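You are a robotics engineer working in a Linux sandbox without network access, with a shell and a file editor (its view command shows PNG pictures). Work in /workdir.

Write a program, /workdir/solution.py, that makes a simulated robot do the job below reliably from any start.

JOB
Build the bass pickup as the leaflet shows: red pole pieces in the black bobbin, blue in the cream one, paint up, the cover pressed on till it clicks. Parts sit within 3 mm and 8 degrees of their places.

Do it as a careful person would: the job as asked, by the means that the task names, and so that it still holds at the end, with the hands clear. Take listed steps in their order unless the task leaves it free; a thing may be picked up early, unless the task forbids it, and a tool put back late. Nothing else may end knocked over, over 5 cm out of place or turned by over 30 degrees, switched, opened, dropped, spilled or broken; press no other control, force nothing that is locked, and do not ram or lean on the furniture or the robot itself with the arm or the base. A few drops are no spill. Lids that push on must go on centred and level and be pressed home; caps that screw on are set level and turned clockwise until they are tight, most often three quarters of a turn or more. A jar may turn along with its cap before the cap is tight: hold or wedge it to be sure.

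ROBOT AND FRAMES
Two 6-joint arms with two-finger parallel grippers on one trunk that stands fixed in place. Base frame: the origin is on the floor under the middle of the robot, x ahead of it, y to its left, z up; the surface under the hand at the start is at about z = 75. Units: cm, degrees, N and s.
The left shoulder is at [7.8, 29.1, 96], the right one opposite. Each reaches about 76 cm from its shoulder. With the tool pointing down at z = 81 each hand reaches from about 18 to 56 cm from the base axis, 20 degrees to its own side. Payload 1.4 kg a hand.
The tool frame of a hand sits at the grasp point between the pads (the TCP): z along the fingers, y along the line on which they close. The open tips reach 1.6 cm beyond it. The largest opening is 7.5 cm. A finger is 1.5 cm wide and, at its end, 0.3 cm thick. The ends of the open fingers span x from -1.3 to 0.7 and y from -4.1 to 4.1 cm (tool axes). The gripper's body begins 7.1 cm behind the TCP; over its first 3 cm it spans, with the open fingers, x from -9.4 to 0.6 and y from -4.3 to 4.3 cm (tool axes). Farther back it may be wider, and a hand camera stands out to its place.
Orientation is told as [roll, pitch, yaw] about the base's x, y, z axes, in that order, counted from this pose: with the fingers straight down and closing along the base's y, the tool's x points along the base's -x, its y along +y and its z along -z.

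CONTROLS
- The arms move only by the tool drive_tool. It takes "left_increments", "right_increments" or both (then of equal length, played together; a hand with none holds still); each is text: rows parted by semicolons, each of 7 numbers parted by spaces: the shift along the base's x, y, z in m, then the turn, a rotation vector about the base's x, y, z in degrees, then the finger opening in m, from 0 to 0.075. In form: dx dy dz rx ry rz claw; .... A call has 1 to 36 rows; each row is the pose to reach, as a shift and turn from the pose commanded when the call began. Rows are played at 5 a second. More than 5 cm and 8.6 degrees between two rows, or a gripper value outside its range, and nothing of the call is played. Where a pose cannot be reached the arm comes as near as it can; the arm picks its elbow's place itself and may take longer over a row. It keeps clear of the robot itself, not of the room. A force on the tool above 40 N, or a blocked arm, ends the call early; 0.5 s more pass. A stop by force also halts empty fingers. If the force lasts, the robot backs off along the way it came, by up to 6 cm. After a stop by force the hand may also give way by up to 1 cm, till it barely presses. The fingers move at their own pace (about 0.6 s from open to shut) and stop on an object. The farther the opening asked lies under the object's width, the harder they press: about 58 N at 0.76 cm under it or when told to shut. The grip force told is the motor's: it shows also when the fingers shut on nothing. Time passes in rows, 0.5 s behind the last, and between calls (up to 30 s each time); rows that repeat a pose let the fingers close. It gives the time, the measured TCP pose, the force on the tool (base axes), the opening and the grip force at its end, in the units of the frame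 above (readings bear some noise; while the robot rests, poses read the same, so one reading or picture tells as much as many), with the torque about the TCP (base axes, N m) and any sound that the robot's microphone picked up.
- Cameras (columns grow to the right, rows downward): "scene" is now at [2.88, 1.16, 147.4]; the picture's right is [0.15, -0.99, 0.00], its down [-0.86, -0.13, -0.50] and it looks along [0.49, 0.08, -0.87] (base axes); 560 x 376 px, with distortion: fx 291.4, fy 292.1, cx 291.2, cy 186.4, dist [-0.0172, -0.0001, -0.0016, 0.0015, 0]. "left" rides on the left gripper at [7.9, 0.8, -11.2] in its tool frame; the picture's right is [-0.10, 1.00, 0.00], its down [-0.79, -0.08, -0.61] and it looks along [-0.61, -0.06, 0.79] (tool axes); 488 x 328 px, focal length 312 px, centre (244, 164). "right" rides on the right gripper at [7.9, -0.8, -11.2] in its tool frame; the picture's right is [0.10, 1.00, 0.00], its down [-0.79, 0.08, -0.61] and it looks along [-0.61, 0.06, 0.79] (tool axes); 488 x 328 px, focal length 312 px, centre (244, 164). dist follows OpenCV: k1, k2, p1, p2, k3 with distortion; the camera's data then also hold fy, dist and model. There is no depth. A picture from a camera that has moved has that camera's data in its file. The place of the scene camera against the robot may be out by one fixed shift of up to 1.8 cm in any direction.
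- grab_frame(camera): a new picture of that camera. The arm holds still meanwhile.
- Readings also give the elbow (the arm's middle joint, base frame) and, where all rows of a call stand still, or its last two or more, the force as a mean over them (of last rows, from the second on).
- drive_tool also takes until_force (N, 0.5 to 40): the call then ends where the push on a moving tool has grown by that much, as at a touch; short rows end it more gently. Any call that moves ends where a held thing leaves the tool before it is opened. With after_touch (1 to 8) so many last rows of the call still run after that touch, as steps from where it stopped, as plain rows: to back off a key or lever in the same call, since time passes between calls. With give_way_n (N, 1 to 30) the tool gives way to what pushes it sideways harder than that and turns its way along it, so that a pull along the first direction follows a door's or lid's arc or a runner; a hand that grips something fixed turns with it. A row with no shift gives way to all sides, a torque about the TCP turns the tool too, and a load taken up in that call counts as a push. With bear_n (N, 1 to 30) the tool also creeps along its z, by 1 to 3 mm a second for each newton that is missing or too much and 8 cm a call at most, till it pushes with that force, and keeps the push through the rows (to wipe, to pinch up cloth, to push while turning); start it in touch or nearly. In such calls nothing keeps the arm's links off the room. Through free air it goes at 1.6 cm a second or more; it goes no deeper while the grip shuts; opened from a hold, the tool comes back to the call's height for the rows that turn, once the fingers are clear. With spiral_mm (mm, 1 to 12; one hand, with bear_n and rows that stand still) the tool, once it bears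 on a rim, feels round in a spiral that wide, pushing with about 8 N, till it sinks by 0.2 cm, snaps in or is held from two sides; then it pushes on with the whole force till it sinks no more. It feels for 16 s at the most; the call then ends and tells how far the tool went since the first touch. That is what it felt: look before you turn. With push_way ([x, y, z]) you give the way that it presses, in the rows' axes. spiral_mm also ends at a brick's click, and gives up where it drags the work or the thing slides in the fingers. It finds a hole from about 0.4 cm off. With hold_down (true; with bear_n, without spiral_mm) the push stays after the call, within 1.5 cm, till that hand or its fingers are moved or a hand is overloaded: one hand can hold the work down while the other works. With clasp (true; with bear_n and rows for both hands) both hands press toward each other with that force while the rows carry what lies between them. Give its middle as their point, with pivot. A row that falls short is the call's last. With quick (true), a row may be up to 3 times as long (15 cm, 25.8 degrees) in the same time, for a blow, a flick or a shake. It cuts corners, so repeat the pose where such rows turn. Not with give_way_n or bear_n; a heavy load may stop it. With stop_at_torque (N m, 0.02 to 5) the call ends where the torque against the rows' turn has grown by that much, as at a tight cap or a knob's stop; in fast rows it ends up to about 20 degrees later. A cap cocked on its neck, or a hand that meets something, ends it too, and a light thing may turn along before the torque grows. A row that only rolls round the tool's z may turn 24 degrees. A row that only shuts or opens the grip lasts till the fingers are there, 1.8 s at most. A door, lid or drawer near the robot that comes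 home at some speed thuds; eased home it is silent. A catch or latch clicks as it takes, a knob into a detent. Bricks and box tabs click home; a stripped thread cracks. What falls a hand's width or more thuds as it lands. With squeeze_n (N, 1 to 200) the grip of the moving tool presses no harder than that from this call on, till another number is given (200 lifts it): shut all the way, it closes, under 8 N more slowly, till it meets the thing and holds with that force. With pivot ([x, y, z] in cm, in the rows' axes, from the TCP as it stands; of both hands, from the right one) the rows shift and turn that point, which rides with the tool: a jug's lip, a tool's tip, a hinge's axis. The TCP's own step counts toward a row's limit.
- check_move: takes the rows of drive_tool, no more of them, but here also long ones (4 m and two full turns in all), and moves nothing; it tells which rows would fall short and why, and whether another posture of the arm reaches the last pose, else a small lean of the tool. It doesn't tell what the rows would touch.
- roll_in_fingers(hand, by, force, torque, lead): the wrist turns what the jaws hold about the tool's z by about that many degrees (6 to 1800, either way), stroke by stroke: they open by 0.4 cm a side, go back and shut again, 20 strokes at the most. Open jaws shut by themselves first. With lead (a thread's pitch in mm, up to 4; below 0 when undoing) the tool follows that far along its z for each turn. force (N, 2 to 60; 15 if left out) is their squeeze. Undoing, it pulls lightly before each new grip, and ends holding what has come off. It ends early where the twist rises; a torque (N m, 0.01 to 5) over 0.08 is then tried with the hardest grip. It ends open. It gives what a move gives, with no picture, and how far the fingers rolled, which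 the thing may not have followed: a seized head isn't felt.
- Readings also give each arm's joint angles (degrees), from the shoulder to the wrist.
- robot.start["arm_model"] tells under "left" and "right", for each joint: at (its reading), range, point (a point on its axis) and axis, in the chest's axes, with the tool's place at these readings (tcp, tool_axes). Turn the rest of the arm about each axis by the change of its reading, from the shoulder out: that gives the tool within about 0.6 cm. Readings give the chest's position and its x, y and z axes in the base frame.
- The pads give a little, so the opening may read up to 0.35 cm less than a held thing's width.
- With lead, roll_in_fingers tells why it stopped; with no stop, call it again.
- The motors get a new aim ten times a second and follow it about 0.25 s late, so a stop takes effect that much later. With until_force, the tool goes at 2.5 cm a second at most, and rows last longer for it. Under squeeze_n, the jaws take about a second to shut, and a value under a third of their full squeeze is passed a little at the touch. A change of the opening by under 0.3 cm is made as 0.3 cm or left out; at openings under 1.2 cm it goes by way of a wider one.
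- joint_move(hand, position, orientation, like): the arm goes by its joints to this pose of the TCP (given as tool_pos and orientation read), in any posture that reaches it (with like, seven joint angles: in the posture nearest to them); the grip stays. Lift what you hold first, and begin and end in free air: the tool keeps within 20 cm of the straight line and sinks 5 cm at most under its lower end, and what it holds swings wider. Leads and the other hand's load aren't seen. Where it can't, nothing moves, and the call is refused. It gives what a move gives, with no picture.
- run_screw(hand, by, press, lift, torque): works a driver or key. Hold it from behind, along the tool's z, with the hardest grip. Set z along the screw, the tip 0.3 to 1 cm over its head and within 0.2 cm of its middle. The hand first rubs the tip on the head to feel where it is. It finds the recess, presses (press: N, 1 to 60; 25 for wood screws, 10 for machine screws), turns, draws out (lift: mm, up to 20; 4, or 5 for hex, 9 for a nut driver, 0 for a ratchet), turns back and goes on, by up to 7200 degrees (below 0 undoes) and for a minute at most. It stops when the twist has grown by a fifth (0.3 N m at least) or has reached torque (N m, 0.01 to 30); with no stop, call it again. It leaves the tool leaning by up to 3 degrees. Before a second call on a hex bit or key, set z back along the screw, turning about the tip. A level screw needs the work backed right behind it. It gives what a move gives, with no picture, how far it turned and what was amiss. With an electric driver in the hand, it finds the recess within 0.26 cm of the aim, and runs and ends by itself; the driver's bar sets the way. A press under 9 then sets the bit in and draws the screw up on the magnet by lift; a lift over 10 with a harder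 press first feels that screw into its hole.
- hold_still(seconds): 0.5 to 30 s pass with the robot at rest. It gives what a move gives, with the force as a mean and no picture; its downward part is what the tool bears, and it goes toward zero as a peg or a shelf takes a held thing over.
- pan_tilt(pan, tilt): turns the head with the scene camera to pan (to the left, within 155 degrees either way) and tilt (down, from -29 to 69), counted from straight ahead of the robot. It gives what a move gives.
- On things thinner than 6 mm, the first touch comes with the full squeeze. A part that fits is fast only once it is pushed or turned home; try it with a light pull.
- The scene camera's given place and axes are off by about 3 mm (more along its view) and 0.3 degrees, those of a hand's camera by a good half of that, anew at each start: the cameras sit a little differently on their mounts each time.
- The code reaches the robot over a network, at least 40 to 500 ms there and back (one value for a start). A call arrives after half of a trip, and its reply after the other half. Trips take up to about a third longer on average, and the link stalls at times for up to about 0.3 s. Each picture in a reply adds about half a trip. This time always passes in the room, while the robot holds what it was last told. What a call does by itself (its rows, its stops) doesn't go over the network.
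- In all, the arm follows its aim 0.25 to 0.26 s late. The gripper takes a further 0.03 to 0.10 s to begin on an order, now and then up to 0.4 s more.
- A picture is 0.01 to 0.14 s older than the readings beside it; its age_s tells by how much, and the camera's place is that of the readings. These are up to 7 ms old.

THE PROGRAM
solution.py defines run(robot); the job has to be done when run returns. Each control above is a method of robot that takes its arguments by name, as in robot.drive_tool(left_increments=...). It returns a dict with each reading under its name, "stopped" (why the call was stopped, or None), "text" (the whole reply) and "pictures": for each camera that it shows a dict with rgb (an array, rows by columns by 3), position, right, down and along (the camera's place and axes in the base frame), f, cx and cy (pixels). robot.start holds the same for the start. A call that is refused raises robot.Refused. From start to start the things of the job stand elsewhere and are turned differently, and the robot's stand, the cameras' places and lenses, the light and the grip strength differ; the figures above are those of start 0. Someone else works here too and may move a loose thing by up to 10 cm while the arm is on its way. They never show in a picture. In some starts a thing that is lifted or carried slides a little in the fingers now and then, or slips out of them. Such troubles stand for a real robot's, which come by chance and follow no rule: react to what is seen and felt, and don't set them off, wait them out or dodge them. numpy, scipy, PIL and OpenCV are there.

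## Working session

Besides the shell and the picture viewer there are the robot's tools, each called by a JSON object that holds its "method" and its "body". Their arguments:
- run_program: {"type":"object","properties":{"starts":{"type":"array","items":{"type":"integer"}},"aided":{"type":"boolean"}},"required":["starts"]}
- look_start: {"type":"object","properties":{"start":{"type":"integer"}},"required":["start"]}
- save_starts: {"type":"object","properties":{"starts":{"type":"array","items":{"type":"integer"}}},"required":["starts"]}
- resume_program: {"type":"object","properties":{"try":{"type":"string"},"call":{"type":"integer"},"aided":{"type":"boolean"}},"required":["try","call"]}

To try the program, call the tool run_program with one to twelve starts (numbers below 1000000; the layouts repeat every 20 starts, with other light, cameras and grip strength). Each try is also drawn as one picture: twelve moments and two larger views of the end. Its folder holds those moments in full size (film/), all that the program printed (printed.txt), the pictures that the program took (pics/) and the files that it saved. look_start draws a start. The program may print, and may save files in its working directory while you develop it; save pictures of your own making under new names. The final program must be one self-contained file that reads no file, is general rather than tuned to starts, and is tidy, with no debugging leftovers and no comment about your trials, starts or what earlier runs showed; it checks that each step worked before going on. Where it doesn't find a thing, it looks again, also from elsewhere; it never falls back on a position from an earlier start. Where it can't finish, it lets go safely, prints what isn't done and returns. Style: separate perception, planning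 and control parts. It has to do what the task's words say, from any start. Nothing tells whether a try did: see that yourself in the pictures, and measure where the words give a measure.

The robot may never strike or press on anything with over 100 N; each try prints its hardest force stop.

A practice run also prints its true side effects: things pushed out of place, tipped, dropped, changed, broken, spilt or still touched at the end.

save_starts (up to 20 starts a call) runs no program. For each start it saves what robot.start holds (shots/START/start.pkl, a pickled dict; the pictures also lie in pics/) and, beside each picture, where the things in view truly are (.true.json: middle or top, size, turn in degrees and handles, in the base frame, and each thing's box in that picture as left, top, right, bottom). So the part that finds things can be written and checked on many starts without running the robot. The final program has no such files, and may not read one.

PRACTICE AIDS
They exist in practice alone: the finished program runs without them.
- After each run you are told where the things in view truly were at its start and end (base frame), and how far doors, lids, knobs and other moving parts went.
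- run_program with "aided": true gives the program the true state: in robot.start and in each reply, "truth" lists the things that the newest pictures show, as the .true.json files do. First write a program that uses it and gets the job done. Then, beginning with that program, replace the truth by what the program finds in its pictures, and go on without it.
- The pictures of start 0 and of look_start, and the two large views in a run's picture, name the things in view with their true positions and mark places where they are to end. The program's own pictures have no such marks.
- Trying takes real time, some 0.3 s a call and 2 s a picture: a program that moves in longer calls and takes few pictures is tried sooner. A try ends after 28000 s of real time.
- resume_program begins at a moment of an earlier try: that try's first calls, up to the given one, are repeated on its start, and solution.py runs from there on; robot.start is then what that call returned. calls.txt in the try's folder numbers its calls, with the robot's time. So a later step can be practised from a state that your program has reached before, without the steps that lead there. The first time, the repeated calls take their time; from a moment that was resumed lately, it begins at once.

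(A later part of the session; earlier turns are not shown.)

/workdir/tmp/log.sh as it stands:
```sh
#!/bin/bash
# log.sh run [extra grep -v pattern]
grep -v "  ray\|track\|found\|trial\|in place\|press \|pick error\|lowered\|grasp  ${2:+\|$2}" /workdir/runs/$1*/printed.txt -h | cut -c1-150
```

{"method": "run_program", "body": {"starts": [0,3,6,9]}}

```text
start 0: the program ran to its end; ended at 1968 s after 945 calls; force stops 0; side effects: none; picture: runs/021_start0/film.png
truly, at the start (base frame, cm): wound bobbin middle [29.4, 22.7, 76.6], turned -90.0 degrees; pole piece middle [26.9, 30.5, 77.0], turned 100.0 degrees; pole piece middle [41.4, 26.6, 76.1], turned -142.0 degrees; pole piece middle [24.2, 14.9, 77.0], turned -175.0 degrees; wound bobbin middle [23.1, 37.5, 76.2], turned 108.0 degrees; pole piece middle [31.6, -19.3, 76.1], turned -46.0 degrees; pole piece middle [23.4, 9.0, 77.0], turned 75.0 degrees; pole piece middle [20.9, -20.0, 76.1], turned 56.0 degrees; pole piece middle [24.7, -16.9, 77.0], turned -112.0 degrees; pickup cover middle [33.2, -8.5, 77.0], turned -90.0 degrees; pickup baseplate middle [29.2, 8.0, 76.9], turned -90.0 degrees; pickup work board middle [29.2, 8.0, 75.9], turned -90.0 degrees; pickup leaflet middle [49.6, -0.4, 88.1], turned -92.0 degrees; paper roll middle [47.5, 25.5, 77.8], turned 180.0 degrees; staple strip middle [48.0, 34.0, 75.5], turned -90.0 degrees; pencil middle [54.0, 42.5, 75.3], turned -90.0 degrees
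truly, at the end (base frame, cm): wound bobbin middle [30.4, 7.9, 76.8], turned -90.0 degrees; pole piece middle [30.4, 8.9, 77.3], turned 30.0 degrees; pole piece middle [30.4, 7.0, 77.3], turned -177.0 degrees; pole piece middle [30.4, 5.1, 77.3], turned 170.0 degrees; wound bobbin middle [28.0, 7.9, 76.8], turned -90.0 degrees; pole piece middle [31.6, -19.3, 76.1], turned -46.0 degrees; pole piece middle [20.9, -20.0, 76.1], turned 56.0 degrees; pole piece middle [24.7, -16.9, 77.0], turned -112.0 degrees; pickup cover middle [33.2, -8.5, 77.0], turned -90.0 degrees; letter middle [51.8, -40.0, 75.2], turned -178.0 degrees; letter middle [51.8, -40.0, 75.1], turned -180.0 degrees; staple strip middle [48.0, 34.0, 75.5], turned -90.0 degrees; paper roll middle [47.5, 25.5, 77.8], turned 180.0 degrees; wad of receipts middle [33.0, -72.0, 75.4], turned -76.0 degrees; label cassette middle [52.0, 57.0, 77.4], turned -90.0 degrees; pencil middle [54.0, 44.9, 75.3], turned -90.0 degrees
truly, parts that move: adding machine plus key slides from 0 (shut) to 3 (open) mm: -0 at the start, -0 to -0 on the way, -0 at the end; adding machine minus key slides from 0 (shut) to 3 (open) mm: -0 at the start, -0 to -0 on the way, -0 at the end; adding machine seven key slides from 0 (shut) to 3 (open) mm: -0 at the start, -0 to -0 on the way, -0 at the end; hole punch lever turns from 0 (shut) to 34 (open) degrees: -0 at the start, -0 to -0 on the way, -0 at the end; label printer print key slides from 0 (shut) to 3 (open) mm: -0 at the start, -0 to -0 on the way, -0 at the end; heavy stapler lever turns from 0 (shut) to 32 (open) degrees: -0 at the start, -0 to -0 on the way, -0 at the end
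9.23
[829] track [ 2.2  2.6  0.  -0.   0.  -0. ] 46 80 0.52
[829] pick error [ 3.18  1.15 34.43] lag 166.64
[831] track [ 0.  0. -0. -0.  0. -0.] 49 79 0.53
[831] pick error [ 3.22  1.11 34.4 ] lag 193.95
[831] Beginning afresh: the left hand doesn't get to the red pole. ['work', 'assemble', 'fill', 'take', 'pick']
[840] in place cream bobbin [0. 0. 0. 0. 0. 0.] 0 0 0
[840] in place cream bobbin [0. 0. 0. 0. 0. 0.] 0 0 0
[840] in place cream bobbin [0. 0. 0. 0. 0. 0.] 0 0 0
[840] in place red pole [0. 0. 0. 0. 0. 0.] 0 0 0.0
[840] in place red pole [0. 0. 0. 0. 0. 0.] 0 0 0.0
[840] in place red pole [0. 0. 0. 0. 0. 0.] 0 0 0.0
[840] in place red pole [0. 0. 0. 0. 0. 0.] 0 0 0.0
[840] in place red pole [0. 0. 0. 0. 0. 0.] 0 0 0.0
[840] in place red pole [0. 0. 0. 0. 0. 0.] 0 0 0.0
[840] in place red pole [0. 0. 0. 0. 0. 0.] 0 0 0.0
[840] in place red pole [0. 0. 0. 0. 0. 0.] 0 0 0.0
[840] in place red pole [0. 0. 0. 0. 0. 0.] 0 0 0.0
[840] in place black bobbin [0. 0. 0. 0. 0. 0.] 0 0 0
[840] in place black bobbin [0. 0. 0. 0. 0. 0.] 0 0 0
[840] in place black bobbin [0. 0. 0. 0. 0. 0.] 0 0 0
[872] LOOK 100 124 [-4.   2.5  6.1  1.3 -0.1  0.6]
[880] found black cover [  4.02 -16.53   1.05] 0 0.91
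[880] found cream bobbin [-1.14 -0.06  0.9 ] 0 0.85
[893] found black bobbin [ 0.94 -0.1   1.61] 24 0.44
[893] found red pole [1.19 0.82 1.25] 0 0.96
[893] found red pole [ 1.21 -2.95  1.25] 0 0.95
[893] found red pole [ 1.17 -1.07  1.25] 0 0.95
[893] found blue pole [-5.81  1.    1.05] 0 0.94
[893] found blue pole [ -4.51 -24.9    1.05] 0 0.9
[893] found blue pole [  2.45 -27.35   0.05] 0 0.89
[893] found blue pole [ -8.31 -28.04   0.05] 0 0.83
[899] LOOK 0 0 [ 0.  0. -0. -0.  0.  0.]
[919] LOOK 0 0 [-0.  0. -0. -0.  0.  0.]
[931] found black cover [  4.03 -16.53   1.05] 0 0.9
[931] found cream bobbin [-1.16 -0.05  0.93] 0 0.86
[944] found black bobbin [ 1.15 -0.06  0.89] 0 0.5
[944] found red pole [1.19 0.85 1.25] 0 0.98
[944] found red pole [ 1.2  -2.94  1.25] 0 0.97
[944] found red pole [ 1.18 -1.06  1.25] 0 0.97
[944] found blue pole [-5.82  1.01  1.05] 0 0.96
[944] found blue pole [ -4.5  -24.89   1.05] 0 0.92
[944] found blue pole [  2.44 -27.34   0.05] 0 0.88
[944] found blue pole [ -8.31 -28.04   0.05] 0 0.86
[944] Beginning afresh: no red pole is to be seen. ['work', 'assemble', 'fill', 'choose']
Not done: red pole not fitted, blue pole not fitted, blue pole not fitted, blue pole not fitted, blue pole not fitted, black cover not fitted, cover not latched.

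start 3: the program ran to its end; ended at 1784 s after 973 calls; force stops 0; side effects: none; picture: runs/021_start3/film.png
truly, at the start (base frame, cm): wound bobbin middle [48.7, 33.7, 76.6], turned -19.0 degrees; pole piece middle [35.7, 30.0, 77.0], turned 113.0 degrees; pole piece middle [49.8, 28.0, 77.0], turned -144.0 degrees; pole piece middle [36.9, 34.9, 76.1], turned -121.0 degrees; pole piece middle [55.8, 20.0, 75.5], turned 94.0 degrees; wound bobbin middle [45.0, 24.5, 76.6], turned -90.0 degrees; pole piece middle [34.3, 8.6, 77.0], turned 162.0 degrees; pole piece middle [38.3, -22.7, 76.1], turned -14.0 degrees; pole piece middle [32.4, -21.2, 76.1], turned -100.0 degrees; pole piece middle [48.3, -20.1, 76.1], turned -175.0 degrees; pickup cover middle [48.2, -8.5, 77.0], turned -90.0 degrees; pickup baseplate middle [44.2, 8.0, 76.9], turned -90.0 degrees; pickup work board middle [44.2, 8.0, 75.9], turned -90.0 degrees; paper roll middle [62.5, 25.5, 77.8], turned 180.0 degrees; staple strip middle [63.0, 34.0, 75.5], turned -90.0 degrees; pickup leaflet middle [64.5, -1.9, 88.1], turned -89.0 degrees
truly, at the end (base frame, cm): wound bobbin middle [45.4, 8.1, 76.8], turned -90.0 degrees; pole piece middle [45.4, 7.1, 77.3], turned 22.0 degrees; pole piece middle [45.3, 5.3, 77.3], turned 170.0 degrees; pole piece middle [45.4, 9.0, 77.3], turned 168.0 degrees; pole piece middle [55.8, 20.0, 75.5], turned 94.0 degrees; wound bobbin middle [42.9, 8.1, 76.8], turned 90.0 degrees; pole piece middle [34.3, 8.6, 77.0], turned 162.0 degrees; pole piece middle [38.3, -22.7, 76.1], turned -14.0 degrees; pole piece middle [32.4, -21.2, 76.1], turned -100.0 degrees; pole piece middle [48.3, -20.1, 76.1], turned -175.0 degrees; pickup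 cover middle [48.2, -8.5, 77.0], turned -90.0 degrees
truly, parts that move: adding machine nine key slides from 0 (shut) to 3 (open) mm: -0 at the start, -0 to -0 on the way, -0 at the end; adding machine seven key slides from 0 (shut) to 3 (open) mm: -0 at the start, -0 to -0 on the way, -0 at the end; adding machine eight key slides from 0 (shut) to 3 (open) mm: -0 at the start, -0 to -0 on the way, -0 at the end
in place cream bobbin [-0.1  0.   0.2  0.2  0.3  0.1] 219 222 0
[899] in place cream bobbin [-0.3 -0.1  0.8  0.2 -0.1  0.2] 161 164 0
[899] in place black bobbin [-0.2  0.1 10.5  0.3  0.1 -0.1] 83 132 0
[899] in place black bobbin [-0.2  0.1  1.1  0.7 -0.6 -0.1] 109 162 0
[899] in place black bobbin [ 0.2  0.6  8.8  0.4  0.8 -0.2] 109 165 0
[905] press 1.87 [1.14 0.08 2.33] [-9.6, 4.0, 1.3] []
[906] press 2.47 [ 1.18 -0.02  1.99] [-1.0, -0.2, 3.3] []
[907] press 2.97 [ 1.16 -0.06  1.64] [-0.3, -0.1, 2.5] []
[908] press 4.67 [1.15 0.   1.41] [6.1, -2.5, 7.7] []
[909] press 7.97 [ 1.11 -0.06  1.34] [6.5, -2.5, 11.9] []
[910] press 11.07 [ 1.07 -0.05  1.26] [4.4, -1.6, 16.4] []
[912] in place black bobbin [-0.1  0.   0.5  0.2 -1.8  0. ] 118 158 0
[912] in place red pole [-0.2 -0.   0.3 -0.1  0.1 -0. ] 55 81 0.83
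[912] in place red pole [ 0.2 -0.   1.2 -0.3 -0.7  0. ] 68 79 0.78
[912] in place red pole [ 0.2  0.2  1.9  0.2 -0.3  0. ] 59 80 0.72
[912] in place red pole [ 0.  -0.   1.1  0.3  0.2 -0. ] 52 79 0.8
[912] in place red pole [ 0.2 -0.1  1.8 -0.3 -0.5  0. ] 53 80 0.72
[912] in place red pole [ 0.3  0.   1.8  0.8 -0.4  0. ] 60 81 0.71
[912] in place red pole [ 0.4 -0.2  1.1 -0.6  0.2  0. ] 62 80 0.71
[912] in place red pole [ 0.2  0.1  2.8  0.3 -0.1  0. ] 63 80 0.72
[912] in place red pole [ 0.3 -0.1  3.1  0.4 -0.   0. ] 59 79 0.67
[918] press 2.89 [1.21 0.9  2.7 ] [0.2, 0.1, 2.1] []
[919] press 3.39 [1.15 0.95 2.35] [-2.7, 0.4, 5.0] []
[920] press 6.89 [1.1  0.92 2.3 ] [2.9, -1.6, 9.3] []
[921] press 9.89 [1.04 0.88 2.21] [4.3, -2.4, 13.6] []
[923] in place red pole [ 0.3  0.1  2.2 -0.3 -0.6 -0. ] 62 80 0.77
[960] found black cover [  4.02 -16.53   1.05] 0 0.88
[960] found red pole [11.66 11.93 -0.53] 90 0.92
[960] found blue pole [  4.14 -28.15   0.05] 0 0.87
[960] found blue pole [-9.88  0.56  1.05] 0 0.85
[960] found blue pole [-11.8  -29.23   0.05] 0 0.83
[960] found blue pole [ -5.89 -30.69   0.05] 0 0.77
[967] inspected red pole [11.69 11.94 -0.53] [0.03 0.   0.  ] 90 [1.   0.08 0.  ] 0.85
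[967] PLAN red pole [11.69 11.94 -0.53] False left 20.79 yaw 4 pitch -40 roll 0 2.3
[970] track [ 0.5  1.6  0.   0.  -0.   0.6] 59 80 0.31
[972] track [ 0.3 -0.2  0.   0.  -0.   0.5] 46 79 0.0
[972] Beginning afresh: the red pole isn't where it was. ['work', 'assemble', 'fill', 'take', 'pick', 'track']
Not done: red pole not fitted, blue pole not fitted, blue pole not fitted, blue pole not fitted, blue pole not fitted, black cover not fitted, cover not latched.

start 6: the program ran to its end; ended at 786 s after 406 calls; force stops 0; side effects: none; picture: runs/021_start6/film.png
truly, at the start (base frame, cm): wound bobbin middle [44.4, 20.2, 76.6], turned -172.0 degrees; pole piece middle [52.3, 26.5, 77.0], turned 173.0 degrees; pole piece middle [32.9, 18.5, 76.1], turned 111.0 degrees; pole piece middle [35.9, 26.8, 77.0], turned 56.0 degrees; pole piece middle [49.6, 9.9, 77.0], turned -72.0 degrees; wound bobbin middle [42.0, 33.7, 75.6], turned 170.0 degrees; pole piece middle [47.1, -24.5, 75.5], turned -179.0 degrees; pole piece middle [35.1, -25.3, 76.1], turned -46.0 degrees; pole piece middle [32.5, -14.9, 76.1], turned 113.0 degrees; pole piece middle [34.6, -21.7, 77.0], turned 144.0 degrees; pickup cover middle [48.2, -13.5, 77.0], turned -90.0 degrees; pickup baseplate middle [44.2, 3.0, 76.9], turned -90.0 degrees; pickup work board middle [44.2, 3.0, 75.9], turned -90.0 degrees; paper roll middle [62.5, 20.5, 77.8], turned 180.0 degrees; staple strip middle [63.0, 29.0, 75.5], turned -90.0 degrees; pickup leaflet middle [64.7, -6.6, 88.1], turned -91.0 degrees
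truly, at the end (base frame, cm): wound bobbin middle [45.4, 3.0, 76.8], turned 90.0 degrees; pole piece middle [45.3, 3.9, 77.3], turned 97.0 degrees; pole piece middle [45.4, 5.8, 77.3], turned -2.0 degrees; wound bobbin middle [43.0, 3.0, 76.8], turned 90.0 degrees; pole piece middle [43.0, 0.1, 77.3], turned -177.0 degrees; pole piece middle [43.0, 2.0, 77.3], turned -14.0 degrees; pole piece middle [43.0, 5.8, 77.3], turned 128.0 degrees; pole piece middle [43.0, 3.9, 77.3], turned 170.0 degrees; pickup cover middle [44.2, 3.0, 77.3], turned -90.0 degrees
 0.54
[364] in place red pole [ 0.5 -0.2  0.3 -1.6  0.1 -0. ] 79 80 0.63
[364] in place red pole [-0.1 -0.2  2.4  0.4  0.3  0. ] 63 80 0.75
[364] in place red pole [ 0.4 -0.4  1.4 -0.3  0.1  0. ] 68 79 0.56
[364] in place red pole [ 0.4 -0.1  0.6 -0.3 -0.3 -0. ] 42 79 0.75
[364] in place red pole [-0.1 -0.2  1.4 -0.7 -0.1  0. ] 61 81 0.61
[364] in place red pole [ 0.1 -0.1  1.   0.4  0.1  0. ] 51 80 0.59
[364] in place blue pole [ 0.   0.5 -1.5  0.8  0.2  0. ] 62 79 0.68
[364] in place blue pole [0.  0.  1.5 0.  0.1 0. ] 66 79 0.73
[364] in place blue pole [ 0.1 -0.2  1.3  0.5  0.5 -0. ] 64 79 0.77
[364] in place blue pole [ 0.   0.2 -0.2  1.2  0.6  0. ] 60 80 0.66
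[364] in place blue pole [ 0.1 -0.1  1.3 -0.9 -0.  -0. ] 63 80 0.69
[364] in place blue pole [-0.1 -0.2  1.7 -0.1  0.4 -0. ] 68 80 0.77
[364] in place blue pole [-0.1  0.1  1.1 -0.2 -0.5  0. ] 71 79 0.57
[364] in place blue pole [-0.2 -0.4  0.8 -0.5 -0.5  0. ] 58 80 0.66
[364] in place blue pole [-0.1 -0.3 -0.4  1.2 -0.1 -0. ] 66 79 0.8
[364] in place blue pole [ 0.1 -0.1  0.9 -0.2  0.2  0. ] 64 80 0.59
[364] in place blue pole [ 0.  -0.2  1.2 -1.2 -0.1  0. ] 52 80 0.67
[364] in place blue pole [-0.  -0.6  1.6 -0.7  0.3 -0. ] 69 81 0.78
[364] PLAN black cover [  4.03 -16.52   1.05] True right 12.68 yaw 90 pitch -20 roll 0 6.6
[368] track [-0.2 -0.4 -0.4  0.1  0.  -0.1] 247 253 0
[370] track [ 0.6 -0.6  0.4 -0.   0.  -0. ] 251 253 0
[370] pick error [0.42 0.11 0.06] lag 1.63
[372] grasp  [-0.8 -0.  -0.4 -0.1 -0.1  0.2] 214 228 0 132 143 [-0.4 -0.1 -1.  -0.2  0.1  0.2] 5.2
[377] trial [ 1.8 -2.4 11.2 -1.3 -0.3 -0.4] lag 2.55
[379] trial [ 0.4 -0.2  2.5  0.1 -0.   0.2] lag 2.06
[381] grasp SLID [ 0.7  0.   1.3  0.4  7.3 -0.3] 216 226 0 -16 136 [ 0.7  0.   1.3  0.4  7.3 -0.3] 5.2
[381] PECK [-0.4  -0.67  7.76] sunk -1.78 lag 2.22 [-7.1 -0.5  0.4] aim [0. 0.]
[381]    ray [-0.4  -0.67]
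[384] trial [ 2.8 -3.3  9.7 -0.6 -0.3 -0.2] lag 1.4
[386] trial [-0.5  0.4  4.   0.1 -0.3  0. ] lag 2.37
[388] PECK [-0.44 -0.09  5.76] sunk 5.86 lag -0.36 [-0.3 -0.2 -0.2] aim [0. 0.]
[390] lowered 0.1 [-0.4  0.8  2.5 -0.2 -0.2 -0.3] 3.17 []
[393] in place black cover [ 0.1 -1.   2.4 -0.3  0.   0.2] 183 253 0
[400] press 2.11 [0.06 0.19 2.8 ] [-9.5, 7.0, 0.6] []
[401] press 4.51 [0.03 0.24 2.64] [8.2, -6.7, 7.7] []
[402] press 7.41 [0.04 0.26 2.54] [-2.5, 1.9, 9.4] []
[403] press 10.71 [-0.02  0.27  2.47] [-1.5, 0.5, 13.8] []
[404] press 13.01 [-0.    0.27  2.3 ] [-2.4, 2.0, 18.1] ['heard: snap']
The pickup is built.

start 9: the program ran to its end; ended at 2203 s after 1093 calls; force stops 0; side effects: none; picture: runs/021_start9/film.png
truly, at the start (base frame, cm): wound bobbin middle [35.8, 13.3, 76.6], turned -129.0 degrees; pole piece middle [25.3, 22.2, 77.0], turned -101.0 degrees; pole piece middle [45.9, 19.6, 76.1], turned 129.0 degrees; pole piece middle [26.2, 26.5, 76.1], turned 167.0 degrees; pole piece middle [24.5, 6.0, 77.0], turned -141.0 degrees; wound bobbin middle [33.0, 25.1, 76.4], turned 106.0 degrees; pole piece middle [22.1, -2.2, 76.1], turned -177.0 degrees; pole piece middle [39.5, -27.8, 77.0], turned -24.0 degrees; pole piece middle [22.3, -13.5, 75.5], turned -91.0 degrees; pole piece middle [30.3, -31.8, 76.1], turned -1.0 degrees; pickup cover middle [38.2, -18.5, 77.0], turned -90.0 degrees; pickup baseplate middle [34.2, -2.0, 76.9], turned -90.0 degrees; pickup work board middle [34.2, -2.0, 75.9], turned -90.0 degrees; pickup leaflet middle [54.9, -12.7, 88.1], turned -88.0 degrees; paper roll middle [52.5, 15.5, 77.8], turned 180.0 degrees; staple strip middle [53.0, 24.0, 75.5], turned -90.0 degrees
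truly, at the end (base frame, cm): wound bobbin middle [35.4, -2.1, 76.8], turned 91.0 degrees; pole piece middle [35.4, -1.1, 77.3], turned -155.0 degrees; pole piece middle [35.4, -3.0, 77.3], turned 97.0 degrees; pole piece middle [35.3, 0.8, 77.3], turned 102.0 degrees; pole piece middle [35.4, -4.9, 77.3], turned -150.0 degrees; wound bobbin middle [33.0, -2.1, 76.8], turned 90.0 degrees; pole piece middle [32.9, 0.8, 77.3], turned -145.0 degrees; pole piece middle [33.0, -1.1, 77.3], turned 48.0 degrees; pole piece middle [22.3, -13.5, 75.5], turned -91.0 degrees; pole piece middle [33.0, -3.0, 77.3], turned 82.0 degrees; pickup cover middle [38.2, -18.5, 77.0], turned -90.0 degrees; label cassette middle [57.0, 47.0, 77.4], turned -90.0 degrees; letter middle [56.8, -50.0, 75.2], turned -178.0 degrees; letter middle [56.8, -50.0, 75.1], turned 180.0 degrees; parcel middle [54.2, 67.0, 78.5], turned -90.0 degrees
truly, parts that move: adding machine total key slides from 0 (shut) to 3 (open) mm: -0 at the start, -0 to -0 on the way, -0 at the end; adding machine zero key slides from 0 (shut) to 3 (open) mm: -0 at the start, -0 to -0 on the way, -0 at the end; adding machine one key slides from 0 (shut) to 3 (open) mm: -0 at the start, -0 to -0 on the way, -0 at the end
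0.6
[943] in place red pole [ 0.5  0.5  2.4  0.7 -0.4 -0. ] 58 79 0.6
[949] press 1.94 [ 1.16 -0.9   2.66] [-1.0, -1.4, 2.1] []
[950] press 3.74 [ 1.12 -0.84  2.44] [3.1, 2.4, 5.0] []
[951] press 6.74 [ 1.13 -0.88  2.34] [-2.1, -1.7, 11.5] []
[952] press 10.34 [ 1.09 -0.9   2.3 ] [1.9, 2.4, 18.3] []
[954] in place red pole [ 0.   0.3  2.   0.4 -0.5 -0. ] 67 80 0.71
[954] in place red pole [-0.1  0.8  1.5  0.4 -0.2 -0. ] 47 81 0.76
[954] in place red pole [-0.4  0.5  2.5  1.3  0.2  0. ] 60 81 0.68
[954] in place red pole [-0.   0.1  4.2 -0.1 -0.4 -0. ] 70 79 0.64
[960] press 3.27 [1.14 2.81 2.67] [-1.0, -0.8, 3.4] []
[961] press 5.07 [1.16 2.76 2.44] [-0.6, 0.7, 5.7] []
[962] press 8.07 [1.16 2.73 2.34] [0.3, -0.4, 12.0] []
[964] in place red pole [-0.3 -0.   2.5 -0.1 -0.1  0. ] 63 79 0.73
[964] in place blue pole [ 0.  -0.   0.7 -1.   0.1 -0. ] 66 79 0.76
[964] in place blue pole [ 0.1 -0.1  1.5 -0.9 -0.5  0. ] 65 81 0.68
[964] in place blue pole [-0.1 -0.1  2.  -0.7 -0.1  0. ] 65 79 0.7
[964] in place blue pole [-0.2 -0.3  2.7 -0.4  0.5 -0. ] 72 79 0.78
[964] in place blue pole [-0.   0.1  1.3  0.4 -0.2 -0. ] 66 80 0.6
[964] in place blue pole [0.1 0.2 1.5 0.2 0.3 0. ] 69 79 0.54
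[967] LOOK 0 0 [ 0. -0.  0.  0.  0.  0.]
[970] LOOK 0 0 [ 0. -0.  0. -0. -0.  0.]
[973] LOOK 0 0 [ 0. -0.  0. -0.  0. -0.]
[976] LOOK 0 0 [ 0. -0.  0.  0. -0.  0.]
[979] LOOK 0 0 [ 0. -0. -0.  0. -0. -0.]
[989] LOOK 0 0 [ 0. -0.  0. -0.  0. -0.]
[993] LOOK 0 0 [ 0. -0.  0. -0.  0. -0.]
[1013] found black cover [  4.02 -16.51   1.05] 0 0.83
[1023] found blue pole [-11.95 -11.49  -0.53] 90 0.86
[1023] found blue pole [-1.41  0.57  2.55] 136 0.8
[1032] LOOK 12 16 [-0.2 -0.9 -1.4 -0.4 -0.3  0.2]
[1039] LOOK 0 0 [-0. -0.  0. -0.  0.  0.]
[1057] LOOK 0 0 [0. 0. 0. 0. 0. 0.]
[1069] found black cover [  4.03 -16.51   1.05] 0 0.83
[1081] found black bobbin [1.27 0.11 0.6 ] 0 0.42
[1081] found blue pole [-1.45  0.45  2.62] 132 0.92
[1081] found blue pole [-11.96 -11.46  -0.53] 90 0.9
[1087] inspected blue pole [-1.2   0.97  1.25] [ 0.25  0.53 -1.37] 0 [0. 0. 1.] 0.84
[1087] PLAN blue pole [-1.2   0.97  1.25] False right 21.14 yaw 121 pitch 0 roll 0 2.3
[1090] track [-0.5  1.  -0.   0.   0.   0. ] 40 61 0.48
[1092] track [0. 0. 0. 0. 0. 0.] 0 0 0.0
[1092] Beginning afresh: the blue pole isn't where it was. ['work', 'assemble', 'clear_baseplate', 'take', 'pick', 'track']
Not done: black bobbin not fitted, blue pole not fitted, blue pole not fitted, black cover not fitted, cover not latched.
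```

```bash
cd /workdir && tmp/log.sh 021_start0 "LOOK" | head -70; echo; tmp/log.sh 021_start6 "LOOK" | head -60
```

```text
[45] PLAN black bobbin [ 0.22 14.72  0.6 ] True left 2.59 yaw -90 pitch 0 roll 0 3.6
[62] PECK [-0.01 -0.39 10.24] sunk 5.65 lag 0.03 [-0.1  0.2  0.2] aim [0. 0.]
[73] inspected cream bobbin [-6.18 29.51  0.18] [-0.03  0.03  0.01] 7 [0.   0.12 0.99] 0.87
[73] PLAN cream bobbin [-6.18 29.51  0.18] True left 7.16 yaw 108 pitch 7 roll 2 3.6
[92] PECK [ 0.22 -0.01 10.37] sunk 5.51 lag -0.39 [ 0.1 -0.   0.2] aim [0. 0.]
[97] PLAN red pole [-4.95  6.92  1.05] True left 6.53 yaw -40 pitch 0 roll 0 2.3
[113] PECK [-0.38  0.33  5.73] sunk 6.23 lag -0.04 [ 0.2 -0.4  0.1] aim [0. 0.]
[118] PLAN red pole [12.27 18.62  0.05] True left 9.85 yaw -6 pitch -30 roll 0 2.3
[134] grasp SLID [ 0.7 -0.3  3.5  0.1  8.6 -0.2] 39 43 0.66 36 49 [ 0.7 -0.3  3.5  0.1  8.6 -0.2] 0.82
[134] PECK [-1.45  1.07  2.22] sunk 9.32 lag 0.09 [5.3 6.3 0.1] aim [0. 0.]
[136] grasp SLID [-0.2 -0.  -4.6 -0.  -5.9  0.1] 35 35 0.63 36 47 [-0.2 -0.  -4.6 -0.  -5.9  0.1] 0.82
[138] PECK [ 11.84 -12.22  11.94] sunk -0.08 lag 5.68 [-1.5 -1.1  0.4] aim [ 0.07 -0.03]
[140] PECK [-0.76 -0.16  5.14] sunk 6.84 lag 0.12 [-0.   0.3  0.2] aim [ 0.07 -0.03]
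[142] grasp SLID [-2.4  0.1  2.3 -0.   8.7  0.1] 33 33 0.52 32 41 [-2.4  0.1  2.3 -0.   8.7  0.1] 0.78
[145] PLAN red pole [-2.27 22.51  1.05] True left 1.34 yaw 1 pitch 0 roll 0 2.3
[161] PECK [ 0.04 -0.1   4.83] sunk 7.15 lag -0.31 [0.3 0.1 0.2] aim [0. 0.]
[166] PLAN red pole [-11.    28.63   0.05] True left 8.08 yaw 28 pitch 0 roll 0 2.3
[216] PLAN red pole [-10.96  28.73   0.05] True left 10.5 yaw 13 pitch 0 roll 0 2.3
[311] Beginning afresh: the red pole isn't where it was. ['work', 'assemble', 'fill', 'take', 'inspect']
[356] PLAN red pole [-11.03  28.65   0.05] True left 17.73 yaw -2 pitch 12 roll 0 2.3
[426] inspected black bobbin [1.11 0.02 0.9 ] [ 0.16  0.12 -0.71] 0 [ 0. -0.  1.] 0.55
[426] Beginning afresh: the black bobbin can't be gripped. ['work', 'assemble', 'clear_baseplate', 'take']
[477] PLAN red pole [-11.    28.65   0.05] True left 10.54 yaw 28 pitch 0 roll 0 2.3
[536] inspected red pole [16.09 41.77  0.05] [ 0.34  0.73 -0.27] 180 [-0.  0. -1.] 0.62
[536] Beginning afresh: the red pole can't be gripped. ['work', 'assemble', 'fill', 'take']
[590] PLAN red pole [-11.    28.64   0.05] True left 16.76 yaw 28 pitch 12 roll 0 2.3
[708] Beginning afresh: no black bobbin is to be seen. ['work', 'assemble', 'fill', 'choose']
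[770] PLAN red pole [-11.    28.58   0.05] True left 25.24 yaw 28 pitch 12 roll 0 1.7
[817] PLAN red pole [-11.01  28.63   0.05] True left 23.07 yaw 58 pitch 12 roll 0 2.3
[831] Beginning afresh: the left hand doesn't get to the red pole. ['work', 'assemble', 'fill', 'take', 'pick']
[944] Beginning afresh: no red pole is to be seen. ['work', 'assemble', 'fill', 'choose']
Not done: red pole not fitted, blue pole not fitted, blue pole not fitted, blue pole not fitted, blue pole not fitted, black cover not fitted, cover n

[43] PLAN black bobbin [ 0.21 17.22  0.6 ] True left 2.25 yaw 8 pitch 0 roll 0 3.6
[51] grasp SLID [-1.2  0.2 -2.1 -1.6 -0.5  0.1] 134 175 0 49 72 [-1.2  0.2 -2.1 -1.6 -0.5  0.1] 2.27
[60] PECK [ 0.37 -0.99 12.54] sunk 3.3 lag 1.15 [-0.2 -0.   0. ] aim [0. 0.]
[65] PLAN cream bobbin [-2.24 30.79 -0.4 ] True left 3.96 yaw -9 pitch 0 roll 0 3.6
[81] PECK [-0.7   0.18 10.8 ] sunk 4.89 lag 0.02 [ 0.3  0.2 -0. ] aim [0. 0.]
[84] PLAN red pole [5.47 6.94 1.05] True left 6.83 yaw -26 pitch -10 roll 0 2.3
[100] PECK [-0.34 -0.21 10.45] sunk 1.53 lag 3.59 [-0.2 -0.2  0. ] aim [0. 0.]
[102] PECK [ 0.82 -0.21  3.9 ] sunk 8.07 lag -1.55 [-0.3 -0.3 -0.1] aim [0.07 0.05]
[105] PLAN red pole [-11.31  15.48   0.05] True left 7.89 yaw -10 pitch -10 roll 0 2.3
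[123] PECK [0.08 0.04 4.36] sunk 7.62 lag -0.49 [-0.1 -0.2 -0.2] aim [0. 0.]
[128] PLAN red pole [ 8.19 23.55  1.05] True left 2.44 yaw -4 pitch 0 roll 0 2.3
[144] PECK [-0.09 -0.14  2.98] sunk 9.0 lag -1.18 [-0.1  0.1 -0. ] aim [0. 0.]
[147] PLAN red pole [-8.32 23.83  1.05] True left 2.14 yaw -6 pitch 0 roll 0 2.3
[163] PECK [-0.21 -0.59  2.91] sunk 9.07 lag -0.68 [-0.3  0.2 -0.3] aim [0. 0.]
[168] PLAN blue pole [-11.69 -17.9    0.05] True right 10.39 yaw 29 pitch -20 roll 0 2.3
[185] PECK [0.79 1.16 4.56] sunk 7.42 lag 0.22 [ 0.2 -0.1  0.2] aim [0. 0.]
[190] PLAN blue pole [ -9.58 -24.74   1.05] True right 8.98 yaw 16 pitch -20 roll 0 2.3
[206] PECK [0.36 0.47 5.47] sunk 6.52 lag 0.51 [-0.   0.1  0. ] aim [0. 0.]
[211] PLAN blue pole [ -9.1  -28.37   0.05] True right 4.93 yaw 9 pitch -10 roll 0 2.3
[227] PECK [-0.07 -0.16  4.82] sunk 7.16 lag -0.45 [0.1 0.2 0. ] aim [0. 0.]
[229] grasp SLID [ -0.4   0.2   1.8  -0.1 -12.6   0. ] 22 26 0.73 33 40 [ -0.4   0.2   1.8  -0.1 -12.6   0. ] 0.82
[238] inspected blue pole [  2.89 -27.56  -0.53] [ 0.09 -0.1  -0.33] 90 [ 0.04 -1.   -0.  ] 0.83
[238] PLAN blue pole [  2.89 -27.56  -0.53] False right 29.08 yaw -88 pitch 38 roll 0 2.3
[251] set down [ 7.09 -7.55  2.14] 6 pitch -51.79
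[254] grasp SLID [ 5.9  0.1  7.  -0.1 -7.8  0.3] 46 51 0.11 12 28 [ 5.9  0.1  7.  -0.1 -7.8  0.3] 0.82
[254] Beginning afresh: the blue pole isn't in the fingers as it should be. ['work', 'assemble', 'fill', 'set_down', 'look', 'measure_grasp']
[255] grasp SLID [ 5.6  0.1  7.7 -0.1 -4.6  0.4] 42 51 0.1 11 24 [ 5.6  0.1  7.7 -0.1 -4.6  0.4] 0.82
[315] inspected blue pole [-8.21 -2.46  0.47] [-0.03  0.01  0.  ] 90 [ 0.  1. -0.] 0.86
[315] PLAN blue pole [-8.21 -2.46  0.47] False left 37.64 yaw -90 pitch -43 roll 0 2.3
[324] set down [-8.44  5.08  2.14] 6 pitch 46.69
[329] down 0.09 5 0.42
[337] inspected blue pole [-8.5   4.97  1.05] [ 0.01 -0.11 -0.13] 0 [ 0. -0.  1.] 0.86
[337] PLAN blue pole [-8.5   4.97  1.05] True left 9.11 yaw -38 pitch 0 roll 0 2.3
[353] PECK [0.08 0.02 4.57] sunk 7.42 lag -0.33 [-0.1  0.1  0.1] aim [0. 0.]
[364] PLAN black cover [  4.03 -16.52   1.05] True right 12.68 yaw 90 pitch -20 roll 0 6.6
[381] grasp SLID [ 0.7  0.   1.3  0.4  7.3 -0.3] 216 226 0 -16 136 [ 0.7  0.   1.3  0.4  7.3 -0.3] 5.2
[381] PECK [-0.4  -0.67  7.76] sunk -1.78 lag 2.22 [-7.1 -0.5  0.4] aim [0. 0.]
[388] PECK [-0.44 -0.09  5.76] sunk 5.86 lag -0.36 [-0.3 -0.2 -0.2] aim [0. 0.]
The pickup is built.
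```

```bash
cd /workdir && tmp/log.sh 021_start3 "LOOK" | head -36; echo; tmp/log.sh 021_start9 "LOOK" | head -70
```

```text
[43] PLAN black bobbin [ 4.55 25.79  0.6 ] True left 0.72 yaw -19 pitch 0 roll 0 3.6
[60] PECK [-0.09 -0.41 10.65] sunk 5.12 lag 0.0 [-0.3 -0.1  0.5] aim [0. 0.]
[65] PLAN cream bobbin [ 0.83 16.53  0.6 ] True left 4.27 yaw 90 pitch 0 roll 0 3.6
[81] PECK [-0.32  0.14  9.9 ] sunk 5.84 lag -0.8 [ 0.3  0.3 -0.1] aim [0. 0.]
[84] PLAN red pole [ 5.67 20.06  1.05] True left 3.45 yaw -3 pitch -10 roll 0 2.3
[91] grasp SLID [-2.  -0.  -1.9  0.  -0.2 -0. ] 23 23 0.4 20 31 [-2.  -0.  -1.9  0.  -0.2 -0. ] 0.85
[100] PECK [0.01 0.37 6.18] sunk 5.8 lag 1.08 [-0.2 -0.2 -0.1] aim [0. 0.]
[105] PLAN red pole [-8.52 22.04  1.05] True left 3.09 yaw -1 pitch 0 roll 0 2.3
[121] PECK [ 0.21 -0.85  6.13] sunk 5.85 lag 0.93 [-0.3 -0.   0.3] aim [0. 0.]
[126] PLAN red pole [-7.31 26.95  0.05] True left 8.04 yaw 9 pitch 0 roll 0 2.3
[142] PECK [0.88 0.18 5.83] sunk 6.14 lag 0.69 [ 0.2 -0.3 -0.3] aim [0. 0.]
[153] inspected red pole [11.67 11.95 -0.53] [ 0.03 -0.05 -0.  ] 90 [1.   0.04 0.  ] 0.85
[153] PLAN red pole [11.67 11.95 -0.53] False left 17.36 yaw 2 pitch -28 roll 0 2.3
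[231] inspected red pole [11.69 11.97 -0.53] [ 0.05  0.02 -0.  ] 90 [1.   0.05 0.  ] 0.85
[231] PLAN red pole [11.69 11.97 -0.53] False left 18.4 yaw 3 pitch -31 roll 0 2.3
[309] inspected red pole [11.68 11.97 -0.53] [ 0.03  0.05 -0.  ] 90 [1.   0.07 0.  ] 0.85
[309] PLAN red pole [11.68 11.97 -0.53] False left 20.6 yaw 4 pitch -40 roll 0 2.3
[386] inspected red pole [11.69 11.93 -0.53] [0.03 0.01 0.  ] 90 [1.   0.08 0.  ] 0.85
[386] PLAN red pole [11.69 11.93 -0.53] False left 20.48 yaw 4 pitch -28 roll 0 2.3
[466] inspected red pole [11.71 11.97 -0.53] [0.05 0.04 0.  ] 90 [1.   0.05 0.  ] 0.84
[466] PLAN red pole [11.71 11.97 -0.53] False left 25.11 yaw 3 pitch -28 roll 0 2.3
[542] inspected red pole [11.68 11.94 -0.53] [0.02 0.01 0.  ] 90 [1.   0.06 0.  ] 0.85
[542] PLAN red pole [11.68 11.94 -0.53] False left 24.78 yaw 4 pitch -34 roll 0 2.3
[619] inspected red pole [11.69 11.93 -0.53] [0.03 0.01 0.  ] 90 [1.   0.07 0.  ] 0.85
[619] PLAN red pole [11.69 11.93 -0.53] False left 21.86 yaw 4 pitch -31 roll 0 2.3
[686] inspected red pole [11.7  11.96 -0.53] [ 0.04  0.04 -0.  ] 90 [1.   0.08 0.  ] 0.85
[686] PLAN red pole [11.7  11.96 -0.53] False left 21.85 yaw 4 pitch -37 roll 0 2.3
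[753] inspected red pole [11.69 11.97 -0.53] [ 0.03  0.05 -0.  ] 90 [1.   0.06 0.  ] 0.85
[753] PLAN red pole [11.69 11.97 -0.53] False left 20.65 yaw 3 pitch -40 roll 0 2.3
[820] inspected red pole [11.7  11.97 -0.53] [ 0.04  0.06 -0.  ] 90 [1.   0.06 0.  ] 0.85
[820] PLAN red pole [11.7  11.97 -0.53] False left 19.2 yaw 4 pitch -31 roll 0 2.3
[887] inspected red pole [11.7  11.97 -0.53] [ 0.04  0.06 -0.  ] 90 [1.   0.07 0.  ] 0.85
[887] PLAN red pole [11.7  11.97 -0.53] False left 26.29 yaw 4 pitch -31 roll 0 2.3
[967] inspected red pole [11.69 11.94 -0.53] [0.03 0.   0.  ] 90 [1.   0.08 0.  ] 0.85
[967] PLAN red pole [11.69 11.94 -0.53] False left 20.79 yaw 4 pitch -40 roll 0 2.3
Not done: red pole not fitted, blue pole not fitted, blue pole not fitted, blue pole not fitted, blue pole not fitted, black cover not fitted, cover n

[43] PLAN black bobbin [ 1.57 15.28  0.6 ] True left 4.51 yaw 51 pitch 0 roll 0 3.6
[60] PECK [-0.46 -0.03  8.78] sunk 7.17 lag -1.43 [0.1 0.  0.1] aim [0. 0.]
[71] inspected cream bobbin [-1.23 27.1   0.41] [ 0.03  0.19 -0.  ] 10 [-0.01  0.18  0.98] 0.81
[71] PLAN cream bobbin [-1.23 27.1   0.41] True left 5.59 yaw -74 pitch -10 roll -2 3.6
[89] PECK [0.33 0.08 9.78] sunk 6.13 lag -0.59 [ 0.   0.3 -0.1] aim [0. 0.]
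[92] PLAN red pole [-9.68  8.05  1.05] True right 9.87 yaw 62 pitch 0 roll 0 2.3
[109] PECK [0.5  0.18 5.89] sunk 6.09 lag 0.76 [-0.2  0.1 -0.1] aim [0. 0.]
[114] PLAN red pole [11.71 21.46  0.05] True left 8.28 yaw -15 pitch -20 roll 0 2.3
[131] PECK [ 0.54 -1.17  6.24] sunk 5.74 lag 4.21 [-0.2 -0.1 -0.1] aim [0. 0.]
[133] PECK [ 2.59 -3.43 10.41] sunk 1.57 lag 4.15 [-0.2 -0.3 -0.2] aim [ 0.07 -0.03]
[135] PECK [ 1.57 -1.07 11.96] sunk 0.03 lag 5.5 [ 0.  -0.1 -0.2] aim [ 0.07 -0.03]
[137] PECK [-0.3   0.04  6.21] sunk 5.75 lag 0.84 [0.2 0.4 0.1] aim [ 0.07 -0.03]
[142] PLAN red pole [-8.84 24.05  1.05] True left 4.06 yaw -23 pitch 0 roll 0 2.3
[158] PECK [0.11 0.11 5.75] sunk 6.23 lag -0.23 [0.1 0.3 0. ] aim [0. 0.]
[163] PLAN red pole [-7.91 28.28  0.05] True left 2.68 yaw -11 pitch 0 roll 0 2.3
[179] PECK [-0.51  0.64  5.52] sunk 6.46 lag -0.08 [ 0.2 -0.1 -0. ] aim [0. 0.]
[184] PLAN blue pole [-12.1   -0.15   0.05] True right 10.61 yaw 29 pitch 0 roll 0 2.3
[205] PECK [0.37 0.15 6.26] sunk 5.73 lag 1.29 [-0.1  0.1 -0.2] aim [0. 0.]
[210] PLAN blue pole [  5.36 -25.81   1.05] True right 1.14 yaw 4 pitch 0 roll 0 2.3
[226] PECK [-0.34 -1.02  4.54] sunk 7.45 lag -0.33 [-0.1  0.1 -0.1] aim [0. 0.]
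[231] PLAN blue pole [ -3.87 -29.84   0.05] True right 1.84 yaw -4 pitch 0 roll 0 2.3
[247] PECK [-0.42 -0.07  5.19] sunk 6.79 lag 0.37 [ 0.1  0.1 -0.2] aim [0. 0.]
[258] inspected blue pole [-11.95 -11.54  -0.53] [ 0.   -0.04 -0.  ] 90 [-1.   -0.02  0.  ] 0.86
[258] PLAN blue pole [-11.95 -11.54  -0.53] False left 38.54 yaw -179 pitch 38 roll 0 2.3
[327] inspected blue pole [-11.95 -11.54  -0.53] [ 0.01 -0.03 -0.  ] 90 [-1.   -0.01  0.  ] 0.86
[327] PLAN blue pole [-11.95 -11.54  -0.53] False left 40.88 yaw -179 pitch 38 roll 0 2.3
[364] Beginning afresh: the left hand can't reach there. ['work', 'assemble', 'audit', 'seat', 'press', 'descend', 'commands_for']
[445] inspected blue pole [-11.95 -11.53  -0.53] [-0.   -0.03 -0.  ] 90 [-1.   -0.01  0.  ] 0.86
[445] PLAN blue pole [-11.95 -11.53  -0.53] False left 40.18 yaw 0 pitch -43 roll 0 2.3
[517] inspected blue pole [-11.95 -11.53  -0.53] [ 0.   -0.03 -0.  ] 90 [-1.   -0.02  0.  ] 0.86
[517] PLAN blue pole [-11.95 -11.53  -0.53] False left 43.23 yaw -179 pitch 38 roll 0 2.3
[545] Beginning afresh: the left hand can't reach there. ['work', 'assemble', 'audit', 'seat', 'press', 'descend', 'commands_for']
[610] inspected blue pole [-11.94 -11.53  -0.53] [ 0.01 -0.03 -0.  ] 90 [-1.   -0.01  0.  ] 0.86
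[610] PLAN blue pole [-11.94 -11.53  -0.53] False left 41.33 yaw 1 pitch -43 roll 0 2.3
[686] inspected blue pole [-11.95 -11.52  -0.53] [-0.   -0.03 -0.  ] 90 [-1.   -0.02  0.  ] 0.86
[686] PLAN blue pole [-11.95 -11.52  -0.53] False right 44.59 yaw -179 pitch 38 roll 0 2.3
[689] Beginning afresh: the right hand can't reach there. ['work', 'assemble', 'fill', 'take', 'pick', 'descend', 'commands_for']
[772] inspected blue pole [-1.72  0.82  2.35] [-0.5  -0.43 -0.03] 125 [ 0.77  0.28 -0.58] 0.77
[772] PLAN blue pole [-1.72  0.82  2.35] False right 21.97 yaw 20 pitch -1 roll 0 1.7
[898] inspected blue pole [-1.22  0.95  1.25] [ 0.43  0.34 -1.12] 0 [0. 0. 1.] 0.85
[898] PLAN blue pole [-1.22  0.95  1.25] False right 32.17 yaw 1 pitch -20 roll 0 1.7
[914] Beginning afresh: the left hand can't reach there. ['work', 'assemble', 'audit', 'seat', 'press', 'descend', 'commands_for']
[1087] inspected blue pole [-1.2   0.97  1.25] [ 0.25  0.53 -1.37] 0 [0. 0. 1.] 0.84
[1087] PLAN blue pole [-1.2   0.97  1.25] False right 21.14 yaw 121 pitch 0 roll 0 2.3
Not done: black bobbin not fitted, blue pole not fitted, blue pole not fitted, black cover not fitted, cover not latched.
```

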